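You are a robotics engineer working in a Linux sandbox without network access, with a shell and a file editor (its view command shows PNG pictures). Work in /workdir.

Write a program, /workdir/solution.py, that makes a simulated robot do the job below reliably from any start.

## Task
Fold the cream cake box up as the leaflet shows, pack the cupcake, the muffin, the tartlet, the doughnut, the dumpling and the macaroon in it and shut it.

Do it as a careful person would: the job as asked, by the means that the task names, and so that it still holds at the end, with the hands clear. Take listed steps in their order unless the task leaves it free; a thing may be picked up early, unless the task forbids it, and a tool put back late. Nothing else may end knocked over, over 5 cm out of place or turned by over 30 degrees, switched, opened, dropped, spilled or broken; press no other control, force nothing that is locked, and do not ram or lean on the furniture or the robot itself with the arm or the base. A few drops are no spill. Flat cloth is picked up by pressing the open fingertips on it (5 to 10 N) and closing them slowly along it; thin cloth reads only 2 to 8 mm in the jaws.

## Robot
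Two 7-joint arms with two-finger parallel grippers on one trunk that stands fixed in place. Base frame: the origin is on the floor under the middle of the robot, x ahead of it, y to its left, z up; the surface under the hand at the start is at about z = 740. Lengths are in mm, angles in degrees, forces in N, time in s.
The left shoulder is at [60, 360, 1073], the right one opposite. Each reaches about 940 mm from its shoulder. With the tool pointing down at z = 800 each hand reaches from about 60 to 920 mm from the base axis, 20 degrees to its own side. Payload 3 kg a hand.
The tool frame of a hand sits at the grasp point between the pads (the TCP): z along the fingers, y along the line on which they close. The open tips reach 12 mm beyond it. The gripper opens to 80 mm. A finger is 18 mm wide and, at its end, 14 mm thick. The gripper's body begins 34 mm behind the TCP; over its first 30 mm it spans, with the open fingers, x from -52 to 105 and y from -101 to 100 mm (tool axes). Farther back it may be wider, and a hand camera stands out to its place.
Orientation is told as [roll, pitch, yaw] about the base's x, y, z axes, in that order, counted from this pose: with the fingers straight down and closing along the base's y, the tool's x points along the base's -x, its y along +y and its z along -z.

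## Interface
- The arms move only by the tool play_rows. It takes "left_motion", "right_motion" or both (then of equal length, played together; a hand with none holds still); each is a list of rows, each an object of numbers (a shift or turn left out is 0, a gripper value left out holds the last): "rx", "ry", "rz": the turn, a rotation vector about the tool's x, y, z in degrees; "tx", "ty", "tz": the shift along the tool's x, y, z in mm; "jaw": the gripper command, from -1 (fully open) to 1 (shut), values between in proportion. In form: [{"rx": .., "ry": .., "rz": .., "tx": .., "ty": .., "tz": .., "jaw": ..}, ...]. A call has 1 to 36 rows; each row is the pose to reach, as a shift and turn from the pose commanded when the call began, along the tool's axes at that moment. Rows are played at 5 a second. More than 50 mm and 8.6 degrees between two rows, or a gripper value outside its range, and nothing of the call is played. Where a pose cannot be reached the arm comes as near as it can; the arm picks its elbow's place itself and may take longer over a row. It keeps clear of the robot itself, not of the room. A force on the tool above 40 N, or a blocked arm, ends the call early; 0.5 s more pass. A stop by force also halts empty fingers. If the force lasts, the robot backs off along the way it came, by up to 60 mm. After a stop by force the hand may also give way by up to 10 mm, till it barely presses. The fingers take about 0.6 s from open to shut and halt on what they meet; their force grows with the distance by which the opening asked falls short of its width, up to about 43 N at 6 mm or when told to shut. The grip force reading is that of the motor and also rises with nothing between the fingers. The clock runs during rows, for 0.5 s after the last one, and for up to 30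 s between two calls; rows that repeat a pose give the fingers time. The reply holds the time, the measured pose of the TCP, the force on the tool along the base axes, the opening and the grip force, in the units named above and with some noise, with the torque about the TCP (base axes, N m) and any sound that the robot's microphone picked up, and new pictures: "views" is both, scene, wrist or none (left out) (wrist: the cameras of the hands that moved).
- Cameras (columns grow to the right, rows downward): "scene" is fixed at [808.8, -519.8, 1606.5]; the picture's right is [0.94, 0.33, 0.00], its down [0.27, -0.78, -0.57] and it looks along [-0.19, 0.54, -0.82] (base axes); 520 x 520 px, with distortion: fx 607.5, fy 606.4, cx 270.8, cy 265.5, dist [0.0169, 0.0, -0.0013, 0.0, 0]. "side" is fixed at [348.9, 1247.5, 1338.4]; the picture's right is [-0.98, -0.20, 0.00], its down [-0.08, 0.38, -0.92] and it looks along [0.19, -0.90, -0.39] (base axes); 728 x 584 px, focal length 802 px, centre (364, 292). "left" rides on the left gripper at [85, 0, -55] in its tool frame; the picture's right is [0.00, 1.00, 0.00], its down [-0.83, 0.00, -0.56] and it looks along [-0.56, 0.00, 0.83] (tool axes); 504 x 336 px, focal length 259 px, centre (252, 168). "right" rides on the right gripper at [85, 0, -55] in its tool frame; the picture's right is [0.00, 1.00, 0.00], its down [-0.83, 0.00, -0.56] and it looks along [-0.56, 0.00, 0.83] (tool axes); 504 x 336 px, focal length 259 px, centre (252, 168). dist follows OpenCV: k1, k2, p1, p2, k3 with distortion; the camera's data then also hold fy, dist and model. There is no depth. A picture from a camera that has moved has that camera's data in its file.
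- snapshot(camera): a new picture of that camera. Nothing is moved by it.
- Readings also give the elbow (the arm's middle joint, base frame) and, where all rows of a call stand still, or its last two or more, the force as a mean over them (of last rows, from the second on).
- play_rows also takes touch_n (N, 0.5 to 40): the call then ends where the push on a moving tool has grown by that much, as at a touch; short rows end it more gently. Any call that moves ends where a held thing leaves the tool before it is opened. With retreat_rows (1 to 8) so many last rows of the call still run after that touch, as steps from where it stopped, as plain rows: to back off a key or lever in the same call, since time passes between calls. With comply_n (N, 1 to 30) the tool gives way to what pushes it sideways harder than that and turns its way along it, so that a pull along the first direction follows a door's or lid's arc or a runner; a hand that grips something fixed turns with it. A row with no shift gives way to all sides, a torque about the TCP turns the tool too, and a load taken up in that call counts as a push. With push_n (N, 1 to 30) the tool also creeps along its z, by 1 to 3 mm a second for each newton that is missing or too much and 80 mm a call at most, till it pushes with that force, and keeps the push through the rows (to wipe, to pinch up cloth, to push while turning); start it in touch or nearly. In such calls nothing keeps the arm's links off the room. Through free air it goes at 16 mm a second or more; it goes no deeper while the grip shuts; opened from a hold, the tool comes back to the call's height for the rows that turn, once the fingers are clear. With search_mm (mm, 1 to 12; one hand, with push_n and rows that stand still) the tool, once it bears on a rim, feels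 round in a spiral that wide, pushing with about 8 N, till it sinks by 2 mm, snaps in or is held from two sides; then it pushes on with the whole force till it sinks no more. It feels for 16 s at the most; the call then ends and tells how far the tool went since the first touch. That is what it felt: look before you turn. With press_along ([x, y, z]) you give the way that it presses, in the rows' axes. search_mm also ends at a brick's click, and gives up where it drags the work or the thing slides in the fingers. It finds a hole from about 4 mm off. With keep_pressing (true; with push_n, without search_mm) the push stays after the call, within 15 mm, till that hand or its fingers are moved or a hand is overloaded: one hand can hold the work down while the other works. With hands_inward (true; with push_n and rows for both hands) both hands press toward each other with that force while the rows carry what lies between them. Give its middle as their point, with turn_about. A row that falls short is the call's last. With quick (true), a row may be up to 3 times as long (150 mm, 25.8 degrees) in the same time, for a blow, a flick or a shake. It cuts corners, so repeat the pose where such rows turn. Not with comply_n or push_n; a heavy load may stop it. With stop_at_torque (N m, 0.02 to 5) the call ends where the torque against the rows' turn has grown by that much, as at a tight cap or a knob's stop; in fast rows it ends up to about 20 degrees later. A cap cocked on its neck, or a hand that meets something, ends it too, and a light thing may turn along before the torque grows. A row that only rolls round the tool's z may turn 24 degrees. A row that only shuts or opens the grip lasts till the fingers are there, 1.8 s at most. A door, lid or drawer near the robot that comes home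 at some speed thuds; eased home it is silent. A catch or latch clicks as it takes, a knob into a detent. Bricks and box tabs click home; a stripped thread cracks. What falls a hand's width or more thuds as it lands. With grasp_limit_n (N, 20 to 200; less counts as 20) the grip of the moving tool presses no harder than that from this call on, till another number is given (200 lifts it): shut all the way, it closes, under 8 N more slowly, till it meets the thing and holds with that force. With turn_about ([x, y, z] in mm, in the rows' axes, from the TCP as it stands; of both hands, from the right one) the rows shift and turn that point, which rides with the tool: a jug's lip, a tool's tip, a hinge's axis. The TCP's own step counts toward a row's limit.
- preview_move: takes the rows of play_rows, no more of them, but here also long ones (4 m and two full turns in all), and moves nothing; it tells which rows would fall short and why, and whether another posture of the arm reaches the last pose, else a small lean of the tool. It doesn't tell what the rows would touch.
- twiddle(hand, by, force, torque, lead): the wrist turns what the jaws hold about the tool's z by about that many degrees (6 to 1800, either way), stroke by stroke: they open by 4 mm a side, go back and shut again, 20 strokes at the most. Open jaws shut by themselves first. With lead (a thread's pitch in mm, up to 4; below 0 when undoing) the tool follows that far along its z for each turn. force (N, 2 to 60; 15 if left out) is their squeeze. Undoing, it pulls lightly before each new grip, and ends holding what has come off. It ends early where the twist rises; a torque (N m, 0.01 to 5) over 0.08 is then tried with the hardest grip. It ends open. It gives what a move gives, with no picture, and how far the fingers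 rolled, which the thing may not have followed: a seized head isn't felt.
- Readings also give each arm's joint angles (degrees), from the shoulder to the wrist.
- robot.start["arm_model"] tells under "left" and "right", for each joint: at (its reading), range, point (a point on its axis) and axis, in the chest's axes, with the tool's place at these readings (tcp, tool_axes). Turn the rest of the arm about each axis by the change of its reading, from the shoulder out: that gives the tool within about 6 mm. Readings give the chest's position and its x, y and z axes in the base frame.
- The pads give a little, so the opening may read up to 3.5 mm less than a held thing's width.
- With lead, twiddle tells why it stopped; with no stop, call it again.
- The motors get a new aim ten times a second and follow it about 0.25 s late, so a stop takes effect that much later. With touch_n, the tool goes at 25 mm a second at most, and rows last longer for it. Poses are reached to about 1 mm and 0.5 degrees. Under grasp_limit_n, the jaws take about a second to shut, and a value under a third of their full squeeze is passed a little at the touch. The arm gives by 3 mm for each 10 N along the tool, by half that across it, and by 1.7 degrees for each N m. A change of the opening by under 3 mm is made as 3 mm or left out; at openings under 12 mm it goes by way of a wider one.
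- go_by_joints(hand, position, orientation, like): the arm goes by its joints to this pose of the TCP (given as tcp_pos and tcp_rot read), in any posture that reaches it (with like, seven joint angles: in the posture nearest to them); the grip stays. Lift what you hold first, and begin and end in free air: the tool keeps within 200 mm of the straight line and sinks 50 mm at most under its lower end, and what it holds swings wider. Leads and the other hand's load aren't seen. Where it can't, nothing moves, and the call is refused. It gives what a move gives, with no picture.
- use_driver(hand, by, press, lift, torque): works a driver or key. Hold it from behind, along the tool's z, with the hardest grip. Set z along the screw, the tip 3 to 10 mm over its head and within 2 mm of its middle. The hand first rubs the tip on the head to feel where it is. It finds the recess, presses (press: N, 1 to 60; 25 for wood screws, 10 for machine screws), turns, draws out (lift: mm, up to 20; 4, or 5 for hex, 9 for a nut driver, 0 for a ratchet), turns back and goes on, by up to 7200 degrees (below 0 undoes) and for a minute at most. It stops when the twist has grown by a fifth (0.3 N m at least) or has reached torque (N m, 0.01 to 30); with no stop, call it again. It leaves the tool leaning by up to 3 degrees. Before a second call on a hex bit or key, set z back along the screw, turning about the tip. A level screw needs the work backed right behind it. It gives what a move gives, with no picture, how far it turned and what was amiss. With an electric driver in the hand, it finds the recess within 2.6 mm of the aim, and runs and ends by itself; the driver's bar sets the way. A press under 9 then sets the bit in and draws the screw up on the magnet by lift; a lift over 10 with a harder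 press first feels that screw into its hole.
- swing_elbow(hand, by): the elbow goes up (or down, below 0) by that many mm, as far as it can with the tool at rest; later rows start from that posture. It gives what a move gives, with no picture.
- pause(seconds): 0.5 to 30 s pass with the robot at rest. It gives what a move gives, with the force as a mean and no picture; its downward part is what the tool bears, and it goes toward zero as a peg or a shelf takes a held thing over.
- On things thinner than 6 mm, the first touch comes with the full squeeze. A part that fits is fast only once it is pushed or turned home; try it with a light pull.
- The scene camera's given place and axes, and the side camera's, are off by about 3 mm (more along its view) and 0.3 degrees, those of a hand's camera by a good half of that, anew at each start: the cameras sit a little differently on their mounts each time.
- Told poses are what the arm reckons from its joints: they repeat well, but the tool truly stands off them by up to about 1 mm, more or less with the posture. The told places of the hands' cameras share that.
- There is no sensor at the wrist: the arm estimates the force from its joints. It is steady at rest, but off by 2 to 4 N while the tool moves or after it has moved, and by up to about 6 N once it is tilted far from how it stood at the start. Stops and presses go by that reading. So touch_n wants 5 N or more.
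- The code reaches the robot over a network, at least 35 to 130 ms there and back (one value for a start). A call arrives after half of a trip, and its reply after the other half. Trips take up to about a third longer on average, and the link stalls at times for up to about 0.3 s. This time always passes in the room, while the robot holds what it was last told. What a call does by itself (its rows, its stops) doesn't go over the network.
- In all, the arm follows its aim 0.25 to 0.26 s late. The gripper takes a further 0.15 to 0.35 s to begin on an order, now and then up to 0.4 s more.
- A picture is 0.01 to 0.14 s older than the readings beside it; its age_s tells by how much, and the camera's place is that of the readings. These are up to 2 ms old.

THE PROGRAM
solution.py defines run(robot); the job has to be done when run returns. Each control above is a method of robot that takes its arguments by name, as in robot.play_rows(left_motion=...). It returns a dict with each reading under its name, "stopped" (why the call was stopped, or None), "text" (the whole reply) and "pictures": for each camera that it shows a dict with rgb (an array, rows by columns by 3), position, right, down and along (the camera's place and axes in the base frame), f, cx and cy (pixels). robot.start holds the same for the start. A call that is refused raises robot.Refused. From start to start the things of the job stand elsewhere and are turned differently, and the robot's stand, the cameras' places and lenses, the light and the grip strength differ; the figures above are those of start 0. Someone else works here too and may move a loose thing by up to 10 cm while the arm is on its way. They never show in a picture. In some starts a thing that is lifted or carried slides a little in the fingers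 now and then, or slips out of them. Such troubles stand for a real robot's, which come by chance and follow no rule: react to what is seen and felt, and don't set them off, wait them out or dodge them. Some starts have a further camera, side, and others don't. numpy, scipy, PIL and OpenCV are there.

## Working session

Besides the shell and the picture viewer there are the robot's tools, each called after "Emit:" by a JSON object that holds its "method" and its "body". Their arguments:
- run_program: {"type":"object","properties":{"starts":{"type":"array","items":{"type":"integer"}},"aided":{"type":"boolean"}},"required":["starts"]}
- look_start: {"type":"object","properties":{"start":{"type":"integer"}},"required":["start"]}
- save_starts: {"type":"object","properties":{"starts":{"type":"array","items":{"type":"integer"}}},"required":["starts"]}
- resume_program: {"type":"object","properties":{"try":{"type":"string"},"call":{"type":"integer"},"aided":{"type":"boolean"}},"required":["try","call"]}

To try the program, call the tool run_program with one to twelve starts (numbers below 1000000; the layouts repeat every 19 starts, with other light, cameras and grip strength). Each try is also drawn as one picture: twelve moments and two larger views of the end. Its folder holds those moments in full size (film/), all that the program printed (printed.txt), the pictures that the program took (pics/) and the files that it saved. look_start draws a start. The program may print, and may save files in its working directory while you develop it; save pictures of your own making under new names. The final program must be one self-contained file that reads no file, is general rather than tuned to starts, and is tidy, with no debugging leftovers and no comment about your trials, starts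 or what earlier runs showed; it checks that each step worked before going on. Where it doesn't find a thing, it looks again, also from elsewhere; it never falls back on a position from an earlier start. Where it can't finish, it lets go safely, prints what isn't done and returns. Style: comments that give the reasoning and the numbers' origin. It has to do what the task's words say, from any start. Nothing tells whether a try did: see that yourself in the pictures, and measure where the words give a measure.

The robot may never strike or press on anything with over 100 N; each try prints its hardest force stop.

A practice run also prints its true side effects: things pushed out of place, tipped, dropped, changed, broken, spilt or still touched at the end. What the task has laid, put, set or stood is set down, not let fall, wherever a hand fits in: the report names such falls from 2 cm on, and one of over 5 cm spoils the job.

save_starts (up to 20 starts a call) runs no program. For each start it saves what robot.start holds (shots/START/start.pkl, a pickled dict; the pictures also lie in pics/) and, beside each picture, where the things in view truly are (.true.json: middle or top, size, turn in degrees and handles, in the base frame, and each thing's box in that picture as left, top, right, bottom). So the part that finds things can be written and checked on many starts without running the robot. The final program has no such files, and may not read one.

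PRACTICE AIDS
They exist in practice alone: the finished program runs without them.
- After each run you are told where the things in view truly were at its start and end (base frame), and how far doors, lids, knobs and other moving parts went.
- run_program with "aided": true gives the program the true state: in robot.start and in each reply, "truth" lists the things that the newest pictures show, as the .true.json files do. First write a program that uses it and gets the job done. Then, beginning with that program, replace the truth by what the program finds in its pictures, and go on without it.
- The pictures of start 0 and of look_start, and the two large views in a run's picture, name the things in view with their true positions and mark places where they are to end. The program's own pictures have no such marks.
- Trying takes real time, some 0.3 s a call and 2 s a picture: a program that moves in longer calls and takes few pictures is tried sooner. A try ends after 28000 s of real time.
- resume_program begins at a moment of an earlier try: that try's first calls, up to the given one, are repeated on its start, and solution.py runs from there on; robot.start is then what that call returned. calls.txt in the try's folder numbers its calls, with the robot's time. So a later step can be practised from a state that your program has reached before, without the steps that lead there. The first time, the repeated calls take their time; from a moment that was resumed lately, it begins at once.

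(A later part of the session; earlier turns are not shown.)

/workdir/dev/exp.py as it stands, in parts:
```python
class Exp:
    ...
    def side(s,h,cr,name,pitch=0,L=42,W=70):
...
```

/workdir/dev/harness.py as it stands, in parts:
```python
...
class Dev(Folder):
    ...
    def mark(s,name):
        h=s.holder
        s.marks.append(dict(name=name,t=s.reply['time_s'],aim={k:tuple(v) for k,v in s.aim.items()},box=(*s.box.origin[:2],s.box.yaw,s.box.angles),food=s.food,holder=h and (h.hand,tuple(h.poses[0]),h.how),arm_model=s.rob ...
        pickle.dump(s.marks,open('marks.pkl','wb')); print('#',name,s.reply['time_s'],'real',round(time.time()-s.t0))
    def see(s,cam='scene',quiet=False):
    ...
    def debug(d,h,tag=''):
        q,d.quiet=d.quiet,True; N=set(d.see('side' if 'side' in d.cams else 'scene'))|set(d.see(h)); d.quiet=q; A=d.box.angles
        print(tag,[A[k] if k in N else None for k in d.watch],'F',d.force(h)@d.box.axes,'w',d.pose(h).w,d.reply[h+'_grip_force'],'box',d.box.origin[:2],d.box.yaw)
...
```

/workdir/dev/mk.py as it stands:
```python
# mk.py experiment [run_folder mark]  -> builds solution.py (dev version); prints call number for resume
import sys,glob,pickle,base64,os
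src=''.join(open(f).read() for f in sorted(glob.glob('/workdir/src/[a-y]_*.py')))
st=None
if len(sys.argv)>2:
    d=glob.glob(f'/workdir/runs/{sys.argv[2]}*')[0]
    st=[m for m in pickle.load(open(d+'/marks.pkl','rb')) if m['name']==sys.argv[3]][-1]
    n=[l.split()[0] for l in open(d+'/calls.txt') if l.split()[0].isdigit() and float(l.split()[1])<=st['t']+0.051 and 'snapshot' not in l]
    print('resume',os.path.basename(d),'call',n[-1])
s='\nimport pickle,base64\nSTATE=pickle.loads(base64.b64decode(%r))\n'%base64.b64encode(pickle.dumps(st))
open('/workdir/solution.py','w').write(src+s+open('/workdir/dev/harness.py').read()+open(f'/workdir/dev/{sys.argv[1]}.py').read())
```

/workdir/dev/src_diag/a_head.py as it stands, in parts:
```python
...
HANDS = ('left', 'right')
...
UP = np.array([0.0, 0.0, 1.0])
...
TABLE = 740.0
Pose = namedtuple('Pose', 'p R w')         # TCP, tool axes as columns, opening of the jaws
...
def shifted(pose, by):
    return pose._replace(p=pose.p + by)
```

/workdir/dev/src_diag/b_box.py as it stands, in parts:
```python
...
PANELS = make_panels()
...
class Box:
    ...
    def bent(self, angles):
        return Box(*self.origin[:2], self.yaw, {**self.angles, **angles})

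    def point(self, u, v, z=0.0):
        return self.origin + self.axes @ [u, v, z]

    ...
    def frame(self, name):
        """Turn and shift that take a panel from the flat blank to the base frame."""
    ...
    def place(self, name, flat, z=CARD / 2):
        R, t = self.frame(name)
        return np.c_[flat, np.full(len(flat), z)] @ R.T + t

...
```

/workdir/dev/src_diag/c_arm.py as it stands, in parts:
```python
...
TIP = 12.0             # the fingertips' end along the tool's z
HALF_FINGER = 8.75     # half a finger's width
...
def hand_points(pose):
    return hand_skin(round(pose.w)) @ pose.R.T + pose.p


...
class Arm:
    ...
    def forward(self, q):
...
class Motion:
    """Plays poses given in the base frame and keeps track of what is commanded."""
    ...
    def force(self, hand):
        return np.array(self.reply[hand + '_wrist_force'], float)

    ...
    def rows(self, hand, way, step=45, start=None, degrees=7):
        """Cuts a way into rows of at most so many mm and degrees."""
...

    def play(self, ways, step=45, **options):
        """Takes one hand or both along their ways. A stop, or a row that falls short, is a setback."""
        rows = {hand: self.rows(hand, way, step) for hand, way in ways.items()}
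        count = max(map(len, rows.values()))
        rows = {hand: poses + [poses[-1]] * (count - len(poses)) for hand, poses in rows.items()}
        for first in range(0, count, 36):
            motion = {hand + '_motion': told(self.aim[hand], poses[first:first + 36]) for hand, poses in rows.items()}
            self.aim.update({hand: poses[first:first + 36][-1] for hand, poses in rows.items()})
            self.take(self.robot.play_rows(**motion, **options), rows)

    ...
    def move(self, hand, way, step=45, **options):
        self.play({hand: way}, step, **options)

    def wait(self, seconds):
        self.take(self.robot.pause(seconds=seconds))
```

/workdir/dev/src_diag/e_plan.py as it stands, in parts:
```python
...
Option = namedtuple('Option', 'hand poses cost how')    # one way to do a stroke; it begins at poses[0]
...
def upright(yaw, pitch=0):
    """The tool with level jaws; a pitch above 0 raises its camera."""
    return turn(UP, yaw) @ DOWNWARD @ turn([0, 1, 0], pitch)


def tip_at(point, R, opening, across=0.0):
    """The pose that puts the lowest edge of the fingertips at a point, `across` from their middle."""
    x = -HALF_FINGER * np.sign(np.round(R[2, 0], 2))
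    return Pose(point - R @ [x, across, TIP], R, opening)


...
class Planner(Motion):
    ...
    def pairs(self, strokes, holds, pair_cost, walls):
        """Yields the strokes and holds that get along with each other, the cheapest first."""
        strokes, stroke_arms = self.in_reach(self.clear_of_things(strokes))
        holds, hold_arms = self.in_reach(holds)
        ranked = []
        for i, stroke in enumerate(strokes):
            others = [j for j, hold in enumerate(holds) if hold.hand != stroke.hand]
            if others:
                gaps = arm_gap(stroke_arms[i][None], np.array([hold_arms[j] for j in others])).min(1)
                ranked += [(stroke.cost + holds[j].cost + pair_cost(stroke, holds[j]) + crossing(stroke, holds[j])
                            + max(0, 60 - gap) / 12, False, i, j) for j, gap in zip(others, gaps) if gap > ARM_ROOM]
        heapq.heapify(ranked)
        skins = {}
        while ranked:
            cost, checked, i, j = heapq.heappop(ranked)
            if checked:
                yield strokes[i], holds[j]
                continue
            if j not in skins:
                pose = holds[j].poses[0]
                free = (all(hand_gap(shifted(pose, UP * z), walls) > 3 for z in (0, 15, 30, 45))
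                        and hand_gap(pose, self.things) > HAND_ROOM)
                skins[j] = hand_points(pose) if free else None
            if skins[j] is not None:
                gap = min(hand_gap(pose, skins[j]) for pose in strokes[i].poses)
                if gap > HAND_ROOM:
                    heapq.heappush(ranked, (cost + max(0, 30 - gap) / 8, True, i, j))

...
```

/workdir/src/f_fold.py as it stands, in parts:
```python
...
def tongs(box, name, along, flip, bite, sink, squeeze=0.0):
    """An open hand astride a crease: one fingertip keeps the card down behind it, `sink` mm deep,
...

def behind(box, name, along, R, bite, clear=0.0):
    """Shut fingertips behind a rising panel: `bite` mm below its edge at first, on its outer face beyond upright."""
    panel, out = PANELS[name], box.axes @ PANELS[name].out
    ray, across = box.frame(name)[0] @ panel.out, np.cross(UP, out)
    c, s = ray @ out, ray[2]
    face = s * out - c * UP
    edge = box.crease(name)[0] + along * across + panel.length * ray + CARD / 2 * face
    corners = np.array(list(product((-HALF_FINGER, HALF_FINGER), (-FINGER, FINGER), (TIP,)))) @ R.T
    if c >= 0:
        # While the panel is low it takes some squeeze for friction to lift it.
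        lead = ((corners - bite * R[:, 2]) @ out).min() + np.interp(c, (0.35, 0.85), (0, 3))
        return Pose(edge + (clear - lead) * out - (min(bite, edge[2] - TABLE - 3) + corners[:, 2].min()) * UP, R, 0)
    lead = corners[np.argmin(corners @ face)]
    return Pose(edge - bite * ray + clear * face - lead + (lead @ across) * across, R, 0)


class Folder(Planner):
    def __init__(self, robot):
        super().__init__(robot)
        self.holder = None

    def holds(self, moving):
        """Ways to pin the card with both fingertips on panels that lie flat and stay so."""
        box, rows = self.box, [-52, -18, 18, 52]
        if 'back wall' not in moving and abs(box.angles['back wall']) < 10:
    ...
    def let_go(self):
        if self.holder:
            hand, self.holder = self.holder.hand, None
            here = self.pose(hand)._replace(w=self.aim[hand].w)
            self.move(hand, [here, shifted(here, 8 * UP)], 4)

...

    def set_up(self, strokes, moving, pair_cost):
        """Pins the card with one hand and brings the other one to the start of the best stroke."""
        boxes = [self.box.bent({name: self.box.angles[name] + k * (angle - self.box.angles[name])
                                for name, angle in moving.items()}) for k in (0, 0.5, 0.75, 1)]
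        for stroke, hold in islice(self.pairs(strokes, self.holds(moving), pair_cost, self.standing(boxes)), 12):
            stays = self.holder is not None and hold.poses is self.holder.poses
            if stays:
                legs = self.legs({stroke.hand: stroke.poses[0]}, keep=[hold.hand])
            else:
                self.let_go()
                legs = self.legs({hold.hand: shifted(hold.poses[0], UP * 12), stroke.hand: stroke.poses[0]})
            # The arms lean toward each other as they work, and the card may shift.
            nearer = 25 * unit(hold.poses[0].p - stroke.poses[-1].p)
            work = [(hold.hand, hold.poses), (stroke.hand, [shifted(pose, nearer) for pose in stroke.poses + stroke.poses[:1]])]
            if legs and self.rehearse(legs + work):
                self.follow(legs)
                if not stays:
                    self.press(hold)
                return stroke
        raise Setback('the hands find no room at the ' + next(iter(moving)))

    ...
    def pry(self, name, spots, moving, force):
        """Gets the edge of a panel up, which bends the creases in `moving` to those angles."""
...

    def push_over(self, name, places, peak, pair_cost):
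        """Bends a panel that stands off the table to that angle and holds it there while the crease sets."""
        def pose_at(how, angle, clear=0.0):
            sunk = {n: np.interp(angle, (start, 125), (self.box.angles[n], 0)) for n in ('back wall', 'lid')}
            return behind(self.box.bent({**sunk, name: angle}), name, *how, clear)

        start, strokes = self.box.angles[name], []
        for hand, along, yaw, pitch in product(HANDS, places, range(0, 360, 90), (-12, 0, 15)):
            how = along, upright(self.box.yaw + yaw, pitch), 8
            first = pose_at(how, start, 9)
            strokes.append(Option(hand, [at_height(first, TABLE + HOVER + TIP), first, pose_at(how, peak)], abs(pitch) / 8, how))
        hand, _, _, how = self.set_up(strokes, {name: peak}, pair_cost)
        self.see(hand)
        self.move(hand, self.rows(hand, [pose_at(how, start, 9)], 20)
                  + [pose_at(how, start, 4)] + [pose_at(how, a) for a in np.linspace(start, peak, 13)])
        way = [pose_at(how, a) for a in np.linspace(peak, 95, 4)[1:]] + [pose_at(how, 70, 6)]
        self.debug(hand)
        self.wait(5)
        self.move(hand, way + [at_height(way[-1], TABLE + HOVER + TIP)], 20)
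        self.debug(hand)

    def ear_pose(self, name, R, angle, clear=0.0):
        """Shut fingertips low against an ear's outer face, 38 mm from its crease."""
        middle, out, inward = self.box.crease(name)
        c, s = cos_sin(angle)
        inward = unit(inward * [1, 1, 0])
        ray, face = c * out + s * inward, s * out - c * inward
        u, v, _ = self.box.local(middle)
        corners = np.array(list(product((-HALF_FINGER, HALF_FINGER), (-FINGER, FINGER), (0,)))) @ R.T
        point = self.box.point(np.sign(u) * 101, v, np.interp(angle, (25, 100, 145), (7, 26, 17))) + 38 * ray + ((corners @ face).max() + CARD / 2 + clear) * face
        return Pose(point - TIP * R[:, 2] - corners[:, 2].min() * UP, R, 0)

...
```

Emit:
{"method": "resume_program", "body": {"try": "060_start0", "call": 273, "aided": true}}

```text
start 0: the program crashed; ended at 465 s after 39 calls; force stops 1, the hardest at 78 N; side effects: order box is still touched; picture: runs/068_start0/film.png
truly, at the start (base frame, mm): cream cake box middle [572.0, 117.0, 741.0], turned 1.0 degrees; cupcake middle [590.0, -228.0, 754.0], turned -3.0 degrees; cream cake box inside top [572.0, 119.0, 743.0], turned 1.0 degrees; muffin middle [720.0, -254.0, 755.0], turned -153.0 degrees; tartlet middle [611.0, -96.0, 752.0], turned 5.0 degrees; doughnut middle [448.0, -168.0, 754.0], turned 89.0 degrees; dumpling middle [528.0, -154.0, 755.0], turned -11.0 degrees; macaroon middle [733.0, -76.0, 755.0], turned 81.0 degrees; cream cake box left side middle [452.0, 115.0, 741.0], turned to 0.0 degrees (shut 90.0, open 0.0); cream cake box back wall middle [570.0, 215.0, 741.0], turned to -0.0 degrees (shut 90.0, open 0.0); cream cake box left back ear middle [450.0, 212.0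, 741.0], turned to 0.0 degrees (shut 90.0, open 0.0); cream cake box front wall middle [574.0, 19.0, 741.0], turned to -0.0 degrees (shut 90.0, open 0.0); cream cake box left front ear middle [454.0, 14.0, 741.0], turned to -0.0 degrees (shut 90.0, open 0.0); cream cake box lid middle [569.0, 308.0, 741.0], turned to 0.0 degrees (shut 90.0, open 0.0); cream cake box left lid wing middle [458.0, 309.0, 741.0], turned to 0.0 degrees (shut 90.0, open 0.0); cream cake box wall top middle [575.0, -6.0, 741.0], turned to -0.0 degrees (shut 90.0, open 0.0)
truly, at the end (base frame, mm): cream cake box middle [576.0, 122.0, 741.0], turned 1.0 degrees; cupcake middle [590.0, -228.0, 754.0], turned -3.0 degrees; cream cake box inside top [576.0, 124.0, 743.0], turned 1.0 degrees; muffin middle [720.0, -254.0, 755.0], turned -153.0 degrees; tartlet middle [611.0, -96.0, 752.0], turned 5.0 degrees; doughnut middle [448.0, -168.0, 754.0], turned 89.0 degrees; dumpling middle [528.0, -154.0, 755.0], turned -11.0 degrees; macaroon middle [733.0, -76.0, 755.0], turned 81.0 degrees; cream cake box left lid wing middle [461.0, 314.0, 750.0], turned to 0.2 degrees (shut 90.0, open 0.0); cream cake box inner wall middle [577.0, 53.0, 764.0], turned to 97.9 degrees (shut 90.0, open 0.0); cream cake box front wall middle [577.0, 46.0, 763.0], turned to 89.4 degrees (shut 90.0, open 0.0); cream cake box wall top middle [577.0, 49.0, 785.0], turned to 81.0 degrees (shut 90.0, open 0.0); cream cake box right side middle [675.0, 124.0, 763.0], turned to 88.7 degrees (shut 90.0, open 0.0); cream cake box left side middle [476.0, 121.0, 763.0], turned to 88.7 degrees (shut 90.0, open 0.0); cream cake box lid middle [572.0, 313.0, 750.0], turned to 2.7 degrees (shut 90.0, open 0.0); cream cake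 box lid flap middle [571.0, 402.0, 758.0], turned to 1.1 degrees (shut 90.0, open 0.0)
truly, parts that move: cream cake box left side turns from 90 (shut) to 0 (open) degrees: 0 at the start, 0 to 88.7 on the way, 88.7 at the end; cream cake box back wall turns from 90 (shut) to 0 (open) degrees: -0 at the start, -0 to 4.8 on the way, 2.4 at the end; cream cake box left back ear turns from 90 (shut) to 0 (open) degrees: 0 at the start, 0 to 0 on the way, 0 at the end; cream cake box front wall turns from 90 (shut) to 0 (open) degrees: -0 at the start, -0 to 89.4 on the way, 89.4 at the end; cream cake box left front ear turns from 90 (shut) to 0 (open) degrees: -0 at the start, -0 to -0 on the way, -0 at the end; cream cake box lid turns from 90 (shut) to 0 (open) degrees: 0 at the start, 0 to 3.6 on the way, 2.7 at the end; cream cake box left lid wing turns from 90 (shut) to 0 (open) degrees: 0 at the start, 0 to 0.2 on the way, 0.2 at the end; cream cake box wall top turns from 90 (shut) to 0 (open) degrees: -0 at the start, -0 to 81 on the way, 81 at the end
   SEE right {} [[578.0, 122.0, 741.0], -1.0, 0] 10
  PAIR ('left', -90, 0) [25, 1] hold ('right', 90, 0) (0, -18) 0.8 s
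 [4.8, None, 1.1, None, 0.1] F [0.8 3.  1.6] w 75.8 0.0 box [578. 122.] -1.0
 [None, 1.5, 1.1, None, 9.6] F [ 3.2  2.1 -0.3] w 70.4 2.7 box [576. 122.] 0.0
 [None, -0.0, 1.1, None, 15.4] F [2.8 3.5 3.8] w 60.5 3.3 box [575. 122.] 1.0
 [None, -0.0, 1.1, None, 27.1] F [4.6 1.9 6. ] w 57.6 4.8 box [575. 122.] 1.0
 [None, -0.0, 1.1, None, 8.7] F [5.6 2.3 9.5] w 49.6 0.0 box [575. 122.] 1.0
 [None, -0.0, 1.1, None, 8.7] F [ 9.5  0.9 13.3] w 32.6 0.0 box [575. 122.] 1.0
 [None, -0.0, 1.1, None, 8.7] F [3.9 2.1 9.4] w 13.4 0.0 box [576. 122.] 1.0
 [None, 2.6, 1.1, None, 8.7] F [ 1.5 -0.1 -0.1] w 14.1 0.1 box [576. 122.] 1.0
# right lid wing 458.7 real 55
  PAIR ('left', -90, 0) [-25, -1] hold ('right', 88, 0) (0, -18) 0.8 s
 [2.4, None, None, 0.2, None] F [ 1.7 -0.1  1. ] w 75.5 0.1 box [576. 122.] 1.0
  TXT ['stopped in row 4 (left hand): the force on the tool passed its limit at 78 N (the readings are from after the stop); the command
Traceback (most recent call last):
  File "solution.py", line 824, in run
    tong(d,'right lid wing',(25,),162); tong(d,'left lid wing',(-25,),162); tong(d,'lid flap',(0,),162)
                                        ~~~~^^^^^^^^^^^^^^^^^^^^^^^^^^^^^^
  File "solution.py", line 816, in tong
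    d.move(h,[P(how,0,-5)],15); d.move(h,[P(how,0,3)],2)
    ~~~~~~^^^^^^^^^^^^^^^^^^^^
  File "solution.py", line 352, in move
    self.play({hand: way}, step, **options)
    ~~~~~~~~~^^^^^^^^^^^^^^^^^^^^^^^^^^^^^^
  File "solution.py", line 783, in play
    try: super().play(rows,step,**k)
         ~~~~~~~~~~~~^^^^^^^^^^^^^^^
  File "solution.py", line 329, in play
    self.take(self.robot.play_rows(**motion, **options), rows)
    ~~~~~~~~~^^^^^^^^^^^^^^^^^^^^^^^^^^^^^^^^^^^^^^^^^^^^^^^^^
  File "solution.py", line 349, in take
    raise Setback(trouble)
<run_path>.Setback: stopped in row 4 (left hand): the force on the tool passed its limit at 78 N (the readings are from after the stop); the commanded pose is now the measured one
```

```bash
cd /workdir
python3 - <<'E'
s=open('src/c_arm.py').read()
s=s.replace('''    def play(self, ways''','''    def braked(self, hand, rows):
        """Adds rows so that the fingertips slow down to 10 mm/s as they near the table: a blow grows with speed."""
        eased = [self.aim[hand]]
        for pose in rows:
            while True:
                high, low = (hand_points(x)[:, 2].min() - TABLE for x in (eased[-1], pose))
                parts = (high - low) / max(2.05, (high - 6) / 2.5)
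                if parts <= 1:
                    break
                eased.append(Pose(eased[-1].p + (pose.p - eased[-1].p) / (parts + 0.05), pose.R, pose.w))
            eased.append(pose)
        return eased[1:]

    def play(self, ways''').replace("rows = {hand: self.rows(hand, way, step) for","rows = {hand: self.braked(hand, self.rows(hand, way, step)) for")
open('src/c_arm.py','w').write(s)
E
cat > dev/x15.py <<'E'
def tong(d,name,places,peak):
    def P(how,a,lean=0):
        b=d.box.bent({name:a,'back wall':0,'lid':0})
        sq=np.interp(a,(a0,a0+15,90),(0,7,4))
        return tongs(b,name,*how,10,5,sq)
    a0=d.box.angles[name]
    def S(how):
        p=P(how,a0); out=d.box.axes@PANELS[name].out
        return Pose(p.p+4*out,p.R,min(80,p.w+8))
    strokes=[Option(h,[shifted(S(how),UP*60),S(how),P(how,115),P(how,peak)],0,how) for h in HANDS for how in product(places,(1,-1))]
    h,poses,_,how=d.set_up(strokes,{name:peak,'back wall':0},lambda a,b:abs(b.how[0])/40+abs(b.how[1])/60)
    d.debug(h)
    d.move(h,[S(how)],15)
    ways=[[P(how,a) for a in G] for G in(np.linspace(a0,60,6),range(65,91,5),range(95,126,5),np.linspace(130,peak,6))]
    out=[shifted(ways[-1][-1],UP*z) for z in(3,8,16,30,55)]
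    for w in ways:
        d.move(h,w); d.debug(h)
    d.wait(4); d.move(h,out); d.debug(h); d.mark(name)
def run(robot):
    d=Dev(robot); d.cams=('side',); d.see('right'); d.quiet=True; flat={'back wall':0,'lid':0}
    tong(d,'left lid wing',(-25,),162)
    d.pry('lid flap',[((u,298),90) for u in(-50,0,50)],{'lid flap':75,**flat},14); d.mark('flap')
    tong(d,'lid flap',(0,),162)
E
python3 dev/mk.py x15 067 'left lid wing'
```

```text
resume 067_start0 call 352
```

Emit:
{"method": "resume_program", "body": {"try": "067_start0", "call": 352, "aided": true}}

```text
start 0: the program ran to its end; ended at 620 s after 75 calls; force stops 0; side effects: order box is still touched; picture: runs/069_start0/film.png
truly, at the start (base frame, mm): cream cake box middle [572.0, 117.0, 741.0], turned 1.0 degrees; cupcake middle [590.0, -228.0, 754.0], turned -3.0 degrees; cream cake box inside top [572.0, 119.0, 743.0], turned 1.0 degrees; muffin middle [720.0, -254.0, 755.0], turned -153.0 degrees; tartlet middle [611.0, -96.0, 752.0], turned 5.0 degrees; doughnut middle [448.0, -168.0, 754.0], turned 89.0 degrees; dumpling middle [528.0, -154.0, 755.0], turned -11.0 degrees; macaroon middle [733.0, -76.0, 755.0], turned 81.0 degrees; cream cake box left side middle [452.0, 115.0, 741.0], turned to 0.0 degrees (shut 90.0, open 0.0); cream cake box back wall middle [570.0, 215.0, 741.0], turned to -0.0 degrees (shut 90.0, open 0.0); cream cake box left back ear middle [450.0, 212.0, 741.0], turned to 0.0 degrees (shut 90.0, open 0.0); cream cake box front wall middle [574.0, 19.0, 741.0], turned to -0.0 degrees (shut 90.0, open 0.0); cream cake box left front ear middle [454.0, 14.0, 741.0], turned to -0.0 degrees (shut 90.0, open 0.0); cream cake box lid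 middle [569.0, 308.0, 741.0], turned to 0.0 degrees (shut 90.0, open 0.0); cream cake box left lid wing middle [458.0, 309.0, 741.0], turned to 0.0 degrees (shut 90.0, open 0.0); cream cake box wall top middle [575.0, -6.0, 741.0], turned to -0.0 degrees (shut 90.0, open 0.0)
truly, at the end (base frame, mm): cream cake box middle [577.0, 122.0, 741.0], turned 0.0 degrees; cupcake middle [590.0, -228.0, 754.0], turned -3.0 degrees; cream cake box inside top [577.0, 123.0, 743.0], turned 0.0 degrees; muffin middle [720.0, -254.0, 755.0], turned -153.0 degrees; tartlet middle [611.0, -96.0, 752.0], turned 5.0 degrees; doughnut middle [448.0, -168.0, 754.0], turned 89.0 degrees; dumpling middle [528.0, -154.0, 755.0], turned -11.0 degrees; macaroon middle [733.0, -76.0, 755.0], turned 81.0 degrees; cream cake box inner wall middle [577.0, 52.0, 764.0], turned to 97.9 degrees (shut 90.0, open 0.0); cream cake box front wall middle [576.0, 45.0, 763.0], turned to 89.4 degrees (shut 90.0, open 0.0); cream cake box wall top middle [577.0, 48.0, 785.0], turned to 81.0 degrees (shut 90.0, open 0.0); cream cake box lid flap middle [579.0, 383.0, 775.0], turned to 86.9 degrees (shut 90.0, open 0.0); cream cake box lid middle [578.0, 312.0, 751.0], turned to 2.8 degrees (shut 90.0, open 0.0); cream cake box left lid wing middle [483.0, 314.0, 767.0], turned to 88.3 degrees (shut 90.0, open 0.0); cream cake box right lid wing middle [672.0, 313.0, 767.0], turned to 93.3 degrees (shut 90.0, open 0.0); cream cake box right side middle [677.0, 121.0, 763.0], turned to 88.7 degrees (shut 90.0, open 0.0)
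truly, parts that move: cream cake box left side turns from 90 (shut) to 0 (open) degrees: 0 at the start, 0 to 88.7 on the way, 88.7 at the end; cream cake box back wall turns from 90 (shut) to 0 (open) degrees: -0 at the start, -0 to 3.1 on the way, 3.1 at the end; cream cake box left back ear turns from 90 (shut) to 0 (open) degrees: 0 at the start, 0 to 82.4 on the way, 81.6 at the end; cream cake box front wall turns from 90 (shut) to 0 (open) degrees: -0 at the start, -0 to 89.4 on the way, 89.4 at the end; cream cake box left front ear turns from 90 (shut) to 0 (open) degrees: -0 at the start, -0 to -0 on the way, -0 at the end; cream cake box lid turns from 90 (shut) to 0 (open) degrees: 0 at the start, 0 to 3.7 on the way, 2.8 at the end; cream cake box left lid wing turns from 90 (shut) to 0 (open) degrees: 0 at the start, 0 to 155.3 on the way, 88.3 at the end; cream cake box wall top turns from 90 (shut) to 0 (open) degrees: -0 at the start, -0 to 81 on the way, 81 at the end
   SEE right {} [[577.0, 123.0, 741.0], 0.0, 0] 10
  PAIR ('left', -90, 0) [-25, -1] hold ('right', 90, 0) (0, 18) 0.7 s
 [2.9, None, None, 39.6, None] F [-1.5  0.9  0.1] w 80.0 0.0 box [577. 123.] 0.0
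 [0.0, -0.0, None, 66.9, None] F [-6.8  3.2 16.6] w 59.5 0.0 box [577. 123.] 0.0
 [0.0, -0.0, 1.0, 90.9, None] F [-8.2  3.2 19.9] w 49.3 0.0 box [577. 123.] 0.0
 [0.0, -0.0, 1.0, 124.5, None] F [-7.2  1.7 19.7] w 30.1 0.1 box [577. 123.] 0.0
 [0.0, -0.0, 1.0, 155.3, None] F [-4.3 -1.3 19. ] w 16.3 0.1 box [577. 122.] 0.0
 [2.7, 2.8, 1.0, 88.5, None] F [ 0.4  1.1 -0.2] w 19.2 0.1 box [577. 122.] 0.0
# left lid wing 569.0 real 47
  PAIR ('left', 0, 0) [90, 1] hold ('right', 90, 0) (0, 18) 1.0 s
 [0.0, 2.4, 16.5, None, None] F [-1.9 15.7  4.4] w 76.8 5.8 box [577. 122.] 0.0
 [0.0, -0.0, 30.0, None, None] F [-1.9 15.3  8. ] w 73.3 2.7 box [577. 122.] 0.0
 [0.0, -0.0, 54.7, None, None] F [-0.6 12.1  8.7] w 66.9 4.8 box [577. 122.] 0.0
 [0.0, -0.0, 83.1, None, None] F [-0.2  6.1  3.6] w 57.6 2.3 box [577. 122.] 0.0
 [3.0, None, 45.0, None, None] F [-1.4  1.1 -0.2] w 76.2 0.1 box [577. 122.] 0.0
# flap 591.7 real 92
  PAIR ('left', 0, 0) [0, 1] hold ('right', 90, 0) (0, -52) 0.7 s
 [None, 3.0, 45.0, 88.3, None] F [0.1 1.8 2.1] w 76.2 0.1 box [577. 122.] 0.0
 [None, -0.0, 59.7, 88.3, 93.3] F [-2.5  6.5 16.3] w 60.8 2.0 box [577. 122.] 0.0
 [None, 0.0, 87.5, 88.3, 93.3] F [-3.1  6.6 16.5] w 49.6 0.2 box [577. 122.] 0.0
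 [None, -0.0, 121.2, 88.3, 93.3] F [-3.8  5.9 16. ] w 30.4 0.1 box [577. 122.] 0.0
 [None, -0.0, 149.7, 88.3, 93.3] F [-2.9 10.4 19.2] w 17.6 0.0 box [577. 122.] 0.0
 [None, 2.8, 86.9, 88.3, 93.3] F [0.7 1.1 0.8] w 18.9 0.2 box [577. 122.] 0.0
# lid flap 619.4 real 139
```

```bash
cd /workdir
python3 - <<'E'
s=open('src/f_fold.py').read()
a=s.index('def behind('); b=s.index('class Folder(')
s=s[:a]+'''def scoop(box, name, along, pitch, bite):
    """Shut fingers, leaning back by `pitch`, that reach `bite` mm past the edge of the lid on its outer side."""
    panel = PANELS[name]
    R, ray = upright(box.yaw + 90, pitch), box.frame(name)[0] @ panel.out
    edge = box.place(name, [(along, panel.hinge[1] + panel.length)], 0)[0]
    inward = box.frame(name)[0][:, 2]
    lip = edge + bite * (R[:, 2] if R[:, 2] @ inward < 0 else -ray)
    return Pose(lip - R @ [np.copysign(HALF_FINGER, R[:, 0] @ inward), 0, TIP], R, 0)


'''+s[b:]
a=s.index('    def push_over('); b=s.index('    def ear_pose(')
s=s[:a]+s[b:]
s=s.replace("def set_up(self, strokes, moving, pair_cost):","def set_up(self, strokes, moving, pair_cost, holds=None):").replace("self.holds(moving), pair_cost","holds or self.holds(moving), pair_cost")
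open('src/f_fold.py','w').write(s)
s=open('src/e_plan.py').read()
s=s.replace("for z in (0, 15, 30, 45))","for z in (4, 15, 30, 45))")
open('src/e_plan.py','w').write(s)
E
cat > dev/x16.py <<'E'
def run(robot):
    d=Dev(robot); d.cams=('side',); d.see('right'); d.quiet=True
    S=lambda b,l,bite,along=0: scoop(d.box.bent({'back wall':b,'lid':l}),'lid',along,45,bite)
    ev=d.box.axes[:,1]; print(S(3,3,5).R.T@d.box.axes)
    first=shifted(S(3,3,4),12*ev)
    strokes=[Option('left',[shifted(first,UP*70),first,S(45,12,15),S(88,35,20)],0,(0,))]
    holds=[Option('right',[tip_at(d.box.point(u,-73,46),upright(d.box.yaw+90,p),0)],0,(u,-73)) for u in(0,) for p in(-25,-15)]
    h,_,_,how=d.set_up(strokes,{'back wall':88,'lid':35},lambda a,b:0,holds)
    d.debug(h); d.box=d.box.bent({'back wall':3})
    d.move(h,[first],20); d.move(h,[S(3,3,4)],3); d.debug(h)
    for G in(((5,5,5),(8,7,6),(12,10,8)),((18,13,11),(26,14,14),(35,14,17)),((45,12,20),(60,12,20)),((75,12,20),(88,14,20)),((90,25,20),(90,38,20))):
        d.move(h,[S(*x) for x in G],15); d.debug(h,G[-1]); print('    oF',d.force('right')@d.box.axes)
    d.mark('upright')
    d.let_go(); d.move('right',[shifted(d.aim['right'],-70*ev+UP*20)],20); d.debug('right')
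    for l in (50,62,70,76,82,88,93):
        d.move(h,[S(90,l,20)],5); d.see('right'); d.debug(h,l)
        if l==70: d.mark('ajar')
    d.wait(5); d.move(h,[shifted(d.aim[h],UP*80)],8); d.see('right'); d.debug(h)
E
python3 dev/mk.py x16 069 'lid flap'
```

```text
resume 069_start0 call 425
```

Emit:
{"method": "resume_program", "body": {"try": "069_start0", "call": 425, "aided": true}}

```text
start 0: the program crashed; ended at 654 s after 33 calls; force stops 0; side effects: order box lid is still touched; order box flap is still touched; order box right dust is still touched; order box left dust is still touched; picture: runs/070_start0/film.png
truly, at the start (base frame, mm): cream cake box middle [572.0, 117.0, 741.0], turned 1.0 degrees; cupcake middle [590.0, -228.0, 754.0], turned -3.0 degrees; cream cake box inside top [572.0, 119.0, 743.0], turned 1.0 degrees; muffin middle [720.0, -254.0, 755.0], turned -153.0 degrees; tartlet middle [611.0, -96.0, 752.0], turned 5.0 degrees; doughnut middle [448.0, -168.0, 754.0], turned 89.0 degrees; dumpling middle [528.0, -154.0, 755.0], turned -11.0 degrees; macaroon middle [733.0, -76.0, 755.0], turned 81.0 degrees; cream cake box left side middle [452.0, 115.0, 741.0], turned to 0.0 degrees (shut 90.0, open 0.0); cream cake box back wall middle [570.0, 215.0, 741.0], turned to -0.0 degrees (shut 90.0, open 0.0); cream cake box left back ear middle [450.0, 212.0, 741.0], turned to 0.0 degrees (shut 90.0, open 0.0); cream cake box front wall middle [574.0, 19.0, 741.0], turned to -0.0 degrees (shut 90.0, open 0.0); cream cake box left front ear middle [454.0, 14.0, 741.0], turned to -0.0 degrees (shut 90.0, open 0.0); cream cake box lid middle [569.0, 308.0, 741.0], turned to 0.0 degrees (shut 90.0, open 0.0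); cream cake box left lid wing middle [458.0, 309.0, 741.0], turned to 0.0 degrees (shut 90.0, open 0.0); cream cake box wall top middle [575.0, -6.0, 741.0], turned to -0.0 degrees (shut 90.0, open 0.0)
truly, at the end (base frame, mm): cream cake box middle [590.0, -122.0, 742.0], turned 6.0 degrees; cupcake middle [584.0, -238.0, 754.0], turned -14.0 degrees; cream cake box inside top [590.0, -120.0, 743.0], turned 6.0 degrees; muffin middle [720.0, -254.0, 755.0], turned -153.0 degrees; tartlet middle [624.0, -220.0, 752.0], turned 16.0 degrees; doughnut middle [448.0, -168.0, 754.0], turned 89.0 degrees; dumpling middle [534.0, -229.0, 755.0], turned -18.0 degrees; macaroon middle [733.0, -76.0, 755.0], turned 81.0 degrees; cream cake box lid middle [579.0, -16.0, 851.0], turned to 20.7 degrees (shut 90.0, open 0.0); cream cake box lid flap middle [580.0, -23.0, 928.0], turned to 77.4 degrees (shut 90.0, open 0.0); cream cake box back wall middle [581.0, -35.0, 761.0], turned to 61.5 degrees (shut 90.0, open 0.0); cream cake box right lid wing middle [675.0, -22.0, 856.0], turned to 88.3 degrees (shut 90.0, open 0.0); cream cake box right back ear middle [657.0, -42.0, 764.0], turned to 90.7 degrees (shut 90.0, open 0.0); cream cake box left back ear middle [508.0, -55.0, 764.0], turned to 86.9 degrees (shut 90.0, open 0.0); cream cake box left lid wing middle [482.0, -41.0, 856.0], turned to 74.3 degrees (shut 90.0, open 0.0); cream cake box right side middle [689.0, -112.0, 764.0], turned to 88.7 degrees (shut 90.0, open 0.0)
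truly, parts that move: cream cake box left side turns from 90 (shut) to 0 (open) degrees: 0 at the start, 0 to 88.7 on the way, 88.7 at the end; cream cake box back wall turns from 90 (shut) to 0 (open) degrees: -0 at the start, -0 to 61.5 on the way, 61.5 at the end; cream cake box left back ear turns from 90 (shut) to 0 (open) degrees: 0 at the start, 0 to 86.9 on the way, 86.9 at the end; cream cake box front wall turns from 90 (shut) to 0 (open) degrees: -0 at the start, -0 to 90.6 on the way, 89.4 at the end; cream cake box left front ear turns from 90 (shut) to 0 (open) degrees: -0 at the start, -0 to 90.8 on the way, 89.5 at the end; cream cake box lid turns from 90 (shut) to 0 (open) degrees: 0 at the start, 0 to 36.5 on the way, 20.7 at the end; cream cake box left lid wing turns from 90 (shut) to 0 (open) degrees: 0 at the start, 0 to 155.3 on the way, 74.3 at the end; cream cake box wall top turns from 90 (shut) to 0 (open) degrees: -0 at the start, -0 to 81.3 on the way, 81.3 at the end
   SEE right {} [[577.0, 122.0, 741.0], 0.0, 0] 10
[[-0.  -0.7  0.7]
 [-1.   0.   0. ]
 [-0.  -0.7 -0.7]]
  PAIR ('left', 90, 45) [0] hold ('right', 90, -25) (0, -73) 0.1 s
 [None, 2.9, 86.9, 88.3, 93.3] F [-0.6  2.6  1.5] w 0.0 34.1 box [576. 122.] 0.0
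 [None, 3.0, 86.9, 88.3, 93.3] F [-0.9  2.   0.2] w 0.0 33.9 box [576. 122.] 0.0
(12, 10, 8) [None, 9.1, 86.9, 88.3, 93.3] F [-0.6  2.7  1.5] w 0.0 32.8 box [576. 122.] 0.0
    oF [ 1.4  1.  24.8]
(35, 14, 17) [None, 18.1, 86.8, 88.3, 93.3] F [0.7 3.9 1.7] w 0.0 33.6 box [576. 121.] 0.0
    oF [-0.3 -3.  24.7]
(60, 12, 20) [None, 19.6, 86.8, 88.3, 93.3] F [-1.4  2.5 -0.8] w 0.0 33.4 box [576. 121.] 0.0
    oF [-0.3 -2.5 25.2]
(88, 14, 20) [None, 17.8, 86.8, 88.3, 93.3] F [-0.3  1.2  3.1] w 0.0 33.2 box [576. 122.] 0.0
    oF [ 0.9  0.  24.9]
(90, 38, 20) [None, 36.5, 86.8, 88.3, 93.3] F [-0.3  1.3  4.2] w 0.0 33.9 box [576. 122.] 0.0
    oF [ 1.   0.2 25. ]
# upright 643.7 real 35
 [47.1, 15.7, 86.8, None, 93.3] F [1.4 1.2 1.7] w 0.0 31.3 box [575. -42.] 2.0
  TXT ['left hand out of reach, approached as far as the arm can: row 31 (row 31: the arm would meet the other arm; short by 4.0 mm and 
Traceback (most recent call last):
  File "solution.py", line 808, in run
    d.move(h,[S(90,l,20)],5); d.see('right'); d.debug(h,l)
    ~~~~~~^^^^^^^^^^^^^^^^^^
  File "solution.py", line 365, in move
    self.play({hand: way}, step, **options)
    ~~~~~~~~~^^^^^^^^^^^^^^^^^^^^^^^^^^^^^^
  File "solution.py", line 769, in play
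    try: super().play(rows,step,**k)
         ~~~~~~~~~~~~^^^^^^^^^^^^^^^
  File "solution.py", line 342, in play
    self.take(self.robot.play_rows(**motion, **options), rows)
    ~~~~~~~~~^^^^^^^^^^^^^^^^^^^^^^^^^^^^^^^^^^^^^^^^^^^^^^^^^
  File "solution.py", line 362, in take
    raise Setback(trouble)
<run_path>.Setback: a pose was out of reach
```

```bash
cd /workdir
python3 - <<'E'
x=open('dev/x16.py').read()
x=x.replace("for p in(-25,-15)","for p in(-40,)").replace("(u,-73,46)","(u,-74,46)").replace("((90,25,20),(90,38,20))):","((90,25,20),(90,38,20)),((90,48,20),(90,58,20)),((90,63,20),)):").replace("(50,62,70,76,82,88,93)","(70,76,82,88,93)")
x=x.replace("    for l in (70","    b0=d.box\n    for l in (70").replace("        if l==70","        assert np.linalg.norm(d.box.origin[:2]-[576,122])<20\n        if l==70").replace("-70*ev+UP*20","-50*ev+UP*10")
open('dev/x16.py','w').write(x)
E
python3 dev/mk.py x16 069 'lid flap'
```

```text
resume 069_start0 call 425
```

Emit:
{"method": "resume_program", "body": {"try": "069_start0", "call": 425, "aided": true}}

```text
start 0: the program crashed; ended at 619 s after 1 calls; force stops 0; side effects: order box is still touched; picture: runs/071_start0/film.png
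truly, at the start (base frame, mm): cream cake box middle [572.0, 117.0, 741.0], turned 1.0 degrees; cupcake middle [590.0, -228.0, 754.0], turned -3.0 degrees; cream cake box inside top [572.0, 119.0, 743.0], turned 1.0 degrees; muffin middle [720.0, -254.0, 755.0], turned -153.0 degrees; tartlet middle [611.0, -96.0, 752.0], turned 5.0 degrees; doughnut middle [448.0, -168.0, 754.0], turned 89.0 degrees; dumpling middle [528.0, -154.0, 755.0], turned -11.0 degrees; macaroon middle [733.0, -76.0, 755.0], turned 81.0 degrees; cream cake box left side middle [452.0, 115.0, 741.0], turned to 0.0 degrees (shut 90.0, open 0.0); cream cake box back wall middle [570.0, 215.0, 741.0], turned to -0.0 degrees (shut 90.0, open 0.0); cream cake box left back ear middle [450.0, 212.0, 741.0], turned to 0.0 degrees (shut 90.0, open 0.0); cream cake box front wall middle [574.0, 19.0, 741.0], turned to -0.0 degrees (shut 90.0, open 0.0); cream cake box left front ear middle [454.0, 14.0, 741.0], turned to -0.0 degrees (shut 90.0, open 0.0); cream cake box lid middle [569.0, 308.0, 741.0], turned to 0.0 degrees (shut 90.0, open 0.0); cream cake box left lid wing middle [458.0, 309.0, 741.0], turned to 0.0 degrees (shut 90.0, open 0.0); cream cake box wall top middle [575.0, -6.0, 741.0], turned to -0.0 degrees (shut 90.0, open 0.0)
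truly, at the end (base frame, mm): cream cake box middle [577.0, 122.0, 741.0], turned 0.0 degrees; cupcake middle [590.0, -228.0, 754.0], turned -3.0 degrees; muffin middle [720.0, -254.0, 755.0], turned -153.0 degrees; tartlet middle [611.0, -96.0, 752.0], turned 5.0 degrees; doughnut middle [448.0, -168.0, 754.0], turned 89.0 degrees; dumpling middle [528.0, -154.0, 755.0], turned -11.0 degrees; macaroon middle [733.0, -76.0, 755.0], turned 81.0 degrees; cream cake box inner wall middle [577.0, 52.0, 764.0], turned to 97.9 degrees (shut 90.0, open 0.0); cream cake box front wall middle [576.0, 45.0, 763.0], turned to 89.4 degrees (shut 90.0, open 0.0); cream cake box wall top middle [577.0, 48.0, 785.0], turned to 81.0 degrees (shut 90.0, open 0.0); cream cake box lid flap middle [579.0, 383.0, 775.0], turned to 87.0 degrees (shut 90.0, open 0.0); cream cake box lid middle [578.0, 312.0, 751.0], turned to 2.8 degrees (shut 90.0, open 0.0); cream cake box left lid wing middle [483.0, 314.0, 767.0], turned to 88.3 degrees (shut 90.0, open 0.0); cream cake box right lid wing middle [672.0, 313.0, 767.0], turned to 93.3 degrees (shut 90.0, open 0.0); cream cake box right side middle [677.0, 121.0, 763.0], turned to 88.7 degrees (shut 90.0, open 0.0); cream cake box left side middle [478.0, 122.0, 763.0], turned to 88.7 degrees (shut 90.0, open 0.0)
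truly, parts that move: cream cake box left side turns from 90 (shut) to 0 (open) degrees: 0 at the start, 0 to 88.7 on the way, 88.7 at the end; cream cake box back wall turns from 90 (shut) to 0 (open) degrees: -0 at the start, -0 to -0 on the way, -0 at the end; cream cake box left back ear turns from 90 (shut) to 0 (open) degrees: 0 at the start, 0 to 0 on the way, 0 at the end; cream cake box front wall turns from 90 (shut) to 0 (open) degrees: -0 at the start, -0 to 89.4 on the way, 89.4 at the end; cream cake box left front ear turns from 90 (shut) to 0 (open) degrees: -0 at the start, -0 to -0 on the way, -0 at the end; cream cake box lid turns from 90 (shut) to 0 (open) degrees: 0 at the start, 0 to 2.8 on the way, 2.8 at the end; cream cake box left lid wing turns from 90 (shut) to 0 (open) degrees: 0 at the start, 0 to 88.3 on the way, 88.3 at the end; cream cake box wall top turns from 90 (shut) to 0 (open) degrees: -0 at the start, -0 to 81 on the way, 81 at the end
   SEE right {} [[577.0, 122.0, 741.0], 0.0, 0] 10
[[-0.  -0.7  0.7]
 [-1.   0.   0. ]
 [-0.  -0.7 -0.7]]
Traceback (most recent call last):
  File "solution.py", line 800, in run
    h,_,_,how=d.set_up(strokes,{'back wall':88,'lid':35},lambda a,b:0,holds)
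              ~~~~~~~~^^^^^^^^^^^^^^^^^^^^^^^^^^^^^^^^^^^^^^^^^^^^^^^^^^^^^^
  File "solution.py", line 786, in set_up
    t=time.process_time(); c=super().set_up(*a)
                             ~~~~~~~~~~~~~~^^^^
  File "solution.py", line 631, in set_up
    raise Setback('the hands find no room at the ' + next(iter(moving)))
<run_path>.Setback: the hands find no room at the back wall
```

```bash
cd /workdir && sed -i 's/for u in(0,) for p in(-40,)/for u in(-20,-40) for p in(-40,)/' dev/x16.py && python3 dev/mk.py x16 069 'lid flap'
```

```text
resume 069_start0 call 425
```

Emit:
{"method": "resume_program", "body": {"try": "069_start0", "call": 425, "aided": true}}

```text
start 0: the program crashed; ended at 654 s after 51 calls; force stops 1, the hardest at 48 N; side effects: order box lid is still touched; picture: runs/072_start0/film.png
truly, at the start (base frame, mm): cream cake box middle [572.0, 117.0, 741.0], turned 1.0 degrees; cupcake middle [590.0, -228.0, 754.0], turned -3.0 degrees; cream cake box inside top [572.0, 119.0, 743.0], turned 1.0 degrees; muffin middle [720.0, -254.0, 755.0], turned -153.0 degrees; tartlet middle [611.0, -96.0, 752.0], turned 5.0 degrees; doughnut middle [448.0, -168.0, 754.0], turned 89.0 degrees; dumpling middle [528.0, -154.0, 755.0], turned -11.0 degrees; macaroon middle [733.0, -76.0, 755.0], turned 81.0 degrees; cream cake box left side middle [452.0, 115.0, 741.0], turned to 0.0 degrees (shut 90.0, open 0.0); cream cake box back wall middle [570.0, 215.0, 741.0], turned to -0.0 degrees (shut 90.0, open 0.0); cream cake box left back ear middle [450.0, 212.0, 741.0], turned to 0.0 degrees (shut 90.0, open 0.0); cream cake box front wall middle [574.0, 19.0, 741.0], turned to -0.0 degrees (shut 90.0, open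 0.0); cream cake box left front ear middle [454.0, 14.0, 741.0], turned to -0.0 degrees (shut 90.0, open 0.0); cream cake box lid middle [569.0, 308.0, 741.0], turned to 0.0 degrees (shut 90.0, open 0.0); cream cake box left lid wing middle [458.0, 309.0, 741.0], turned to 0.0 degrees (shut 90.0, open 0.0); cream cake box wall top middle [575.0, -6.0, 741.0], turned to -0.0 degrees (shut 90.0, open 0.0)
truly, at the end (base frame, mm): cream cake box middle [580.0, 102.0, 741.0], turned -2.0 degrees; cupcake middle [590.0, -228.0, 754.0], turned -3.0 degrees; muffin middle [720.0, -254.0, 755.0], turned -153.0 degrees; tartlet middle [611.0, -96.0, 752.0], turned 5.0 degrees; doughnut middle [448.0, -168.0, 754.0], turned 89.0 degrees; dumpling middle [528.0, -154.0, 755.0], turned -11.0 degrees; macaroon middle [733.0, -76.0, 755.0], turned 81.0 degrees; cream cake box lid flap middle [577.0, 34.0, 803.0], turned to 81.9 degrees (shut 90.0, open 0.0); cream cake box lid middle [581.0, 110.0, 802.0], turned to 77.0 degrees (shut 90.0, open 0.0); cream cake box wall top middle [577.0, 29.0, 785.0], turned to 87.0 degrees (shut 90.0, open 0.0); cream cake box front wall middle [577.0, 25.0, 763.0], turned to 89.3 degrees (shut 90.0, open 0.0); cream cake box right lid wing middle [674.0, 99.0, 787.0], turned to 93.3 degrees (shut 90.0, open 0.0); cream cake box left lid wing middle [485.0, 107.0, 787.0], turned to 88.3 degrees (shut 90.0, open 0.0); cream cake box right side middle [680.0, 98.0, 763.0], turned to 88.8 degrees (shut 90.0, open 0.0); cream cake box left side middle [481.0, 106.0, 763.0], turned to 88.8 degrees (shut 90.0, open 0.0); cream cake box back wall middle [584.0, 179.0, 763.0], turned to 89.0 degrees (shut 90.0, open 0.0)
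truly, parts that move: cream cake box left side turns from 90 (shut) to 0 (open) degrees: 0 at the start, 0 to 88.8 on the way, 88.8 at the end; cream cake box back wall turns from 90 (shut) to 0 (open) degrees: -0 at the start, -0 to 90.6 on the way, 89 at the end; cream cake box left back ear turns from 90 (shut) to 0 (open) degrees: 0 at the start, 0 to 0 on the way, 0 at the end; cream cake box front wall turns from 90 (shut) to 0 (open) degrees: -0 at the start, -0 to 90.6 on the way, 89.3 at the end; cream cake box left front ear turns from 90 (shut) to 0 (open) degrees: -0 at the start, -0 to 90.8 on the way, 89.5 at the end; cream cake box lid turns from 90 (shut) to 0 (open) degrees: 0 at the start, 0 to 77 on the way, 77 at the end; cream cake box left lid wing turns from 90 (shut) to 0 (open) degrees: 0 at the start, 0 to 88.3 on the way, 88.3 at the end; cream cake box wall top turns from 90 (shut) to 0 (open) degrees: -0 at the start, -0 to 87 on the way, 87 at the end
e] F [-0.6  0.   0.7] w 0.0 33.3 box [577. 122.] 0.0
 [None, 2.9, 86.9, 88.3, 93.3] F [0.1 1.9 0.4] w 0.0 33.9 box [577. 121.] 0.0
(12, 10, 8) [None, 9.1, 86.9, 88.3, 93.3] F [-0.8  2.9  1.6] w 0.0 33.2 box [577. 121.] 0.0
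    oF [ 2.3 -0.6 27.5]
(35, 14, 17) [None, 18.0, 86.8, 88.3, 93.3] F [0.1 3.6 0.4] w 0.0 33.8 box [577. 121.] 0.0
    oF [ 1.8 -5.3 27.9]
(60, 12, 20) [None, 19.6, 86.8, 88.3, 93.3] F [-1.1  2.4 -0.5] w 0.0 33.4 box [577. 121.] 0.0
    oF [ 1.8 -5.1 27.6]
(88, 14, 20) [None, 17.9, 86.8, 88.3, 93.3] F [-0.6  2.   1.5] w 0.0 33.1 box [576. 121.] 0.0
    oF [ 2.2 -2.1 27.8]
(90, 38, 20) [None, 36.6, 86.8, 88.3, 93.3] F [0.  1.6 3.7] w 0.0 32.9 box [576. 121.] 0.0
    oF [ 2.5 -1.4 27.5]
(90, 58, 20) [None, 57.3, 86.8, 88.3, 93.3] F [-2.7  3.5  2.4] w 0.0 33.3 box [576. 121.] 0.0
    oF [ 1.9 -2.7 27.3]
(90, 63, 20) [None, 62.5, 86.8, 88.3, 93.3] F [-1.3  2.5  3.3] w 0.0 33.5 box [576. 121.] 0.0
    oF [ 2.1 -1.9 27.9]
# upright 646.2 real 36
 [90.6, 61.7, 86.8, 88.3, 93.3] F [1.9 0.8 0.4] w 0.0 30.9 box [577. 116.] -1.0
70 [90.6, 68.8, 86.8, 88.3, 93.3] F [-1.5  2.1  2.7] w 0.0 33.5 box [578. 112.] -2.0
# ajar 650.5 real 43
76 [90.6, 74.8, 86.8, 88.3, 93.3] F [-0.5  2.8  3.3] w 0.0 32.8 box [579. 108.] -2.0
82 [90.6, 75.1, 86.0, 88.3, 93.3] F [-7.8 11.2 35.5] w 0.0 33.5 box [581. 105.] -2.0
  TXT ['stopped in row 2 (left hand): the force on the tool passed its limit at 48 N (the readings are from after the stop); the command
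Traceback (most recent call last):
  File "solution.py", line 809, in run
    d.move(h,[S(90,l,20)],5); d.see('right'); d.debug(h,l)
    ~~~~~~^^^^^^^^^^^^^^^^^^
  File "solution.py", line 365, in move
    self.play({hand: way}, step, **options)
    ~~~~~~~~~^^^^^^^^^^^^^^^^^^^^^^^^^^^^^^
  File "solution.py", line 769, in play
    try: super().play(rows,step,**k)
         ~~~~~~~~~~~~^^^^^^^^^^^^^^^
  File "solution.py", line 342, in play
    self.take(self.robot.play_rows(**motion, **options), rows)
    ~~~~~~~~~^^^^^^^^^^^^^^^^^^^^^^^^^^^^^^^^^^^^^^^^^^^^^^^^^
  File "solution.py", line 362, in take
    raise Setback(trouble)
<run_path>.Setback: stopped in row 2 (left hand): the force on the tool passed its limit at 48 N (the readings are from after the stop); the commanded pose is now the measured one
```

```bash
cd /workdir
cat > dev/x17.py <<'E'
def run(robot):
    d=Dev(robot); d.cams=('side',); d.see('right'); d.quiet=True; h='left'
    S=lambda b,l,bite,along=0: scoop(d.box.bent({'back wall':b,'lid':l}),'lid',along,45,bite)
    R=d.aim['right'].R
    T=lambda v,z: Pose(d.box.point(-20,v,z)-R@[-HALF_FINGER,0,TIP],R,0)
    d.play({'right':[T(-80,57)],'left':[S(90,73,20)]},15); d.see('right'); d.debug(h)
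    d.move('right',[T(-65,57)],4); d.see('right'); d.debug(h)
    d.move(h,[S(90,80,20)],3); d.see('right'); d.debug(h)
    d.move('right',[T(-120,70)],20); d.mark('tucked')
    for l in (85,89,91.5):
        d.move(h,[S(90,l,20)],2); d.see('right'); d.debug(h,l)
    d.wait(5); d.move(h,[shifted(d.aim[h],UP*30)],4); d.see('right'); d.debug(h)
    for _ in range(2): d.wait(10); d.see('right'); d.debug(h)
E
python3 dev/mk.py x17 072 'ajar'
```

```text
resume 072_start0 call 464
```

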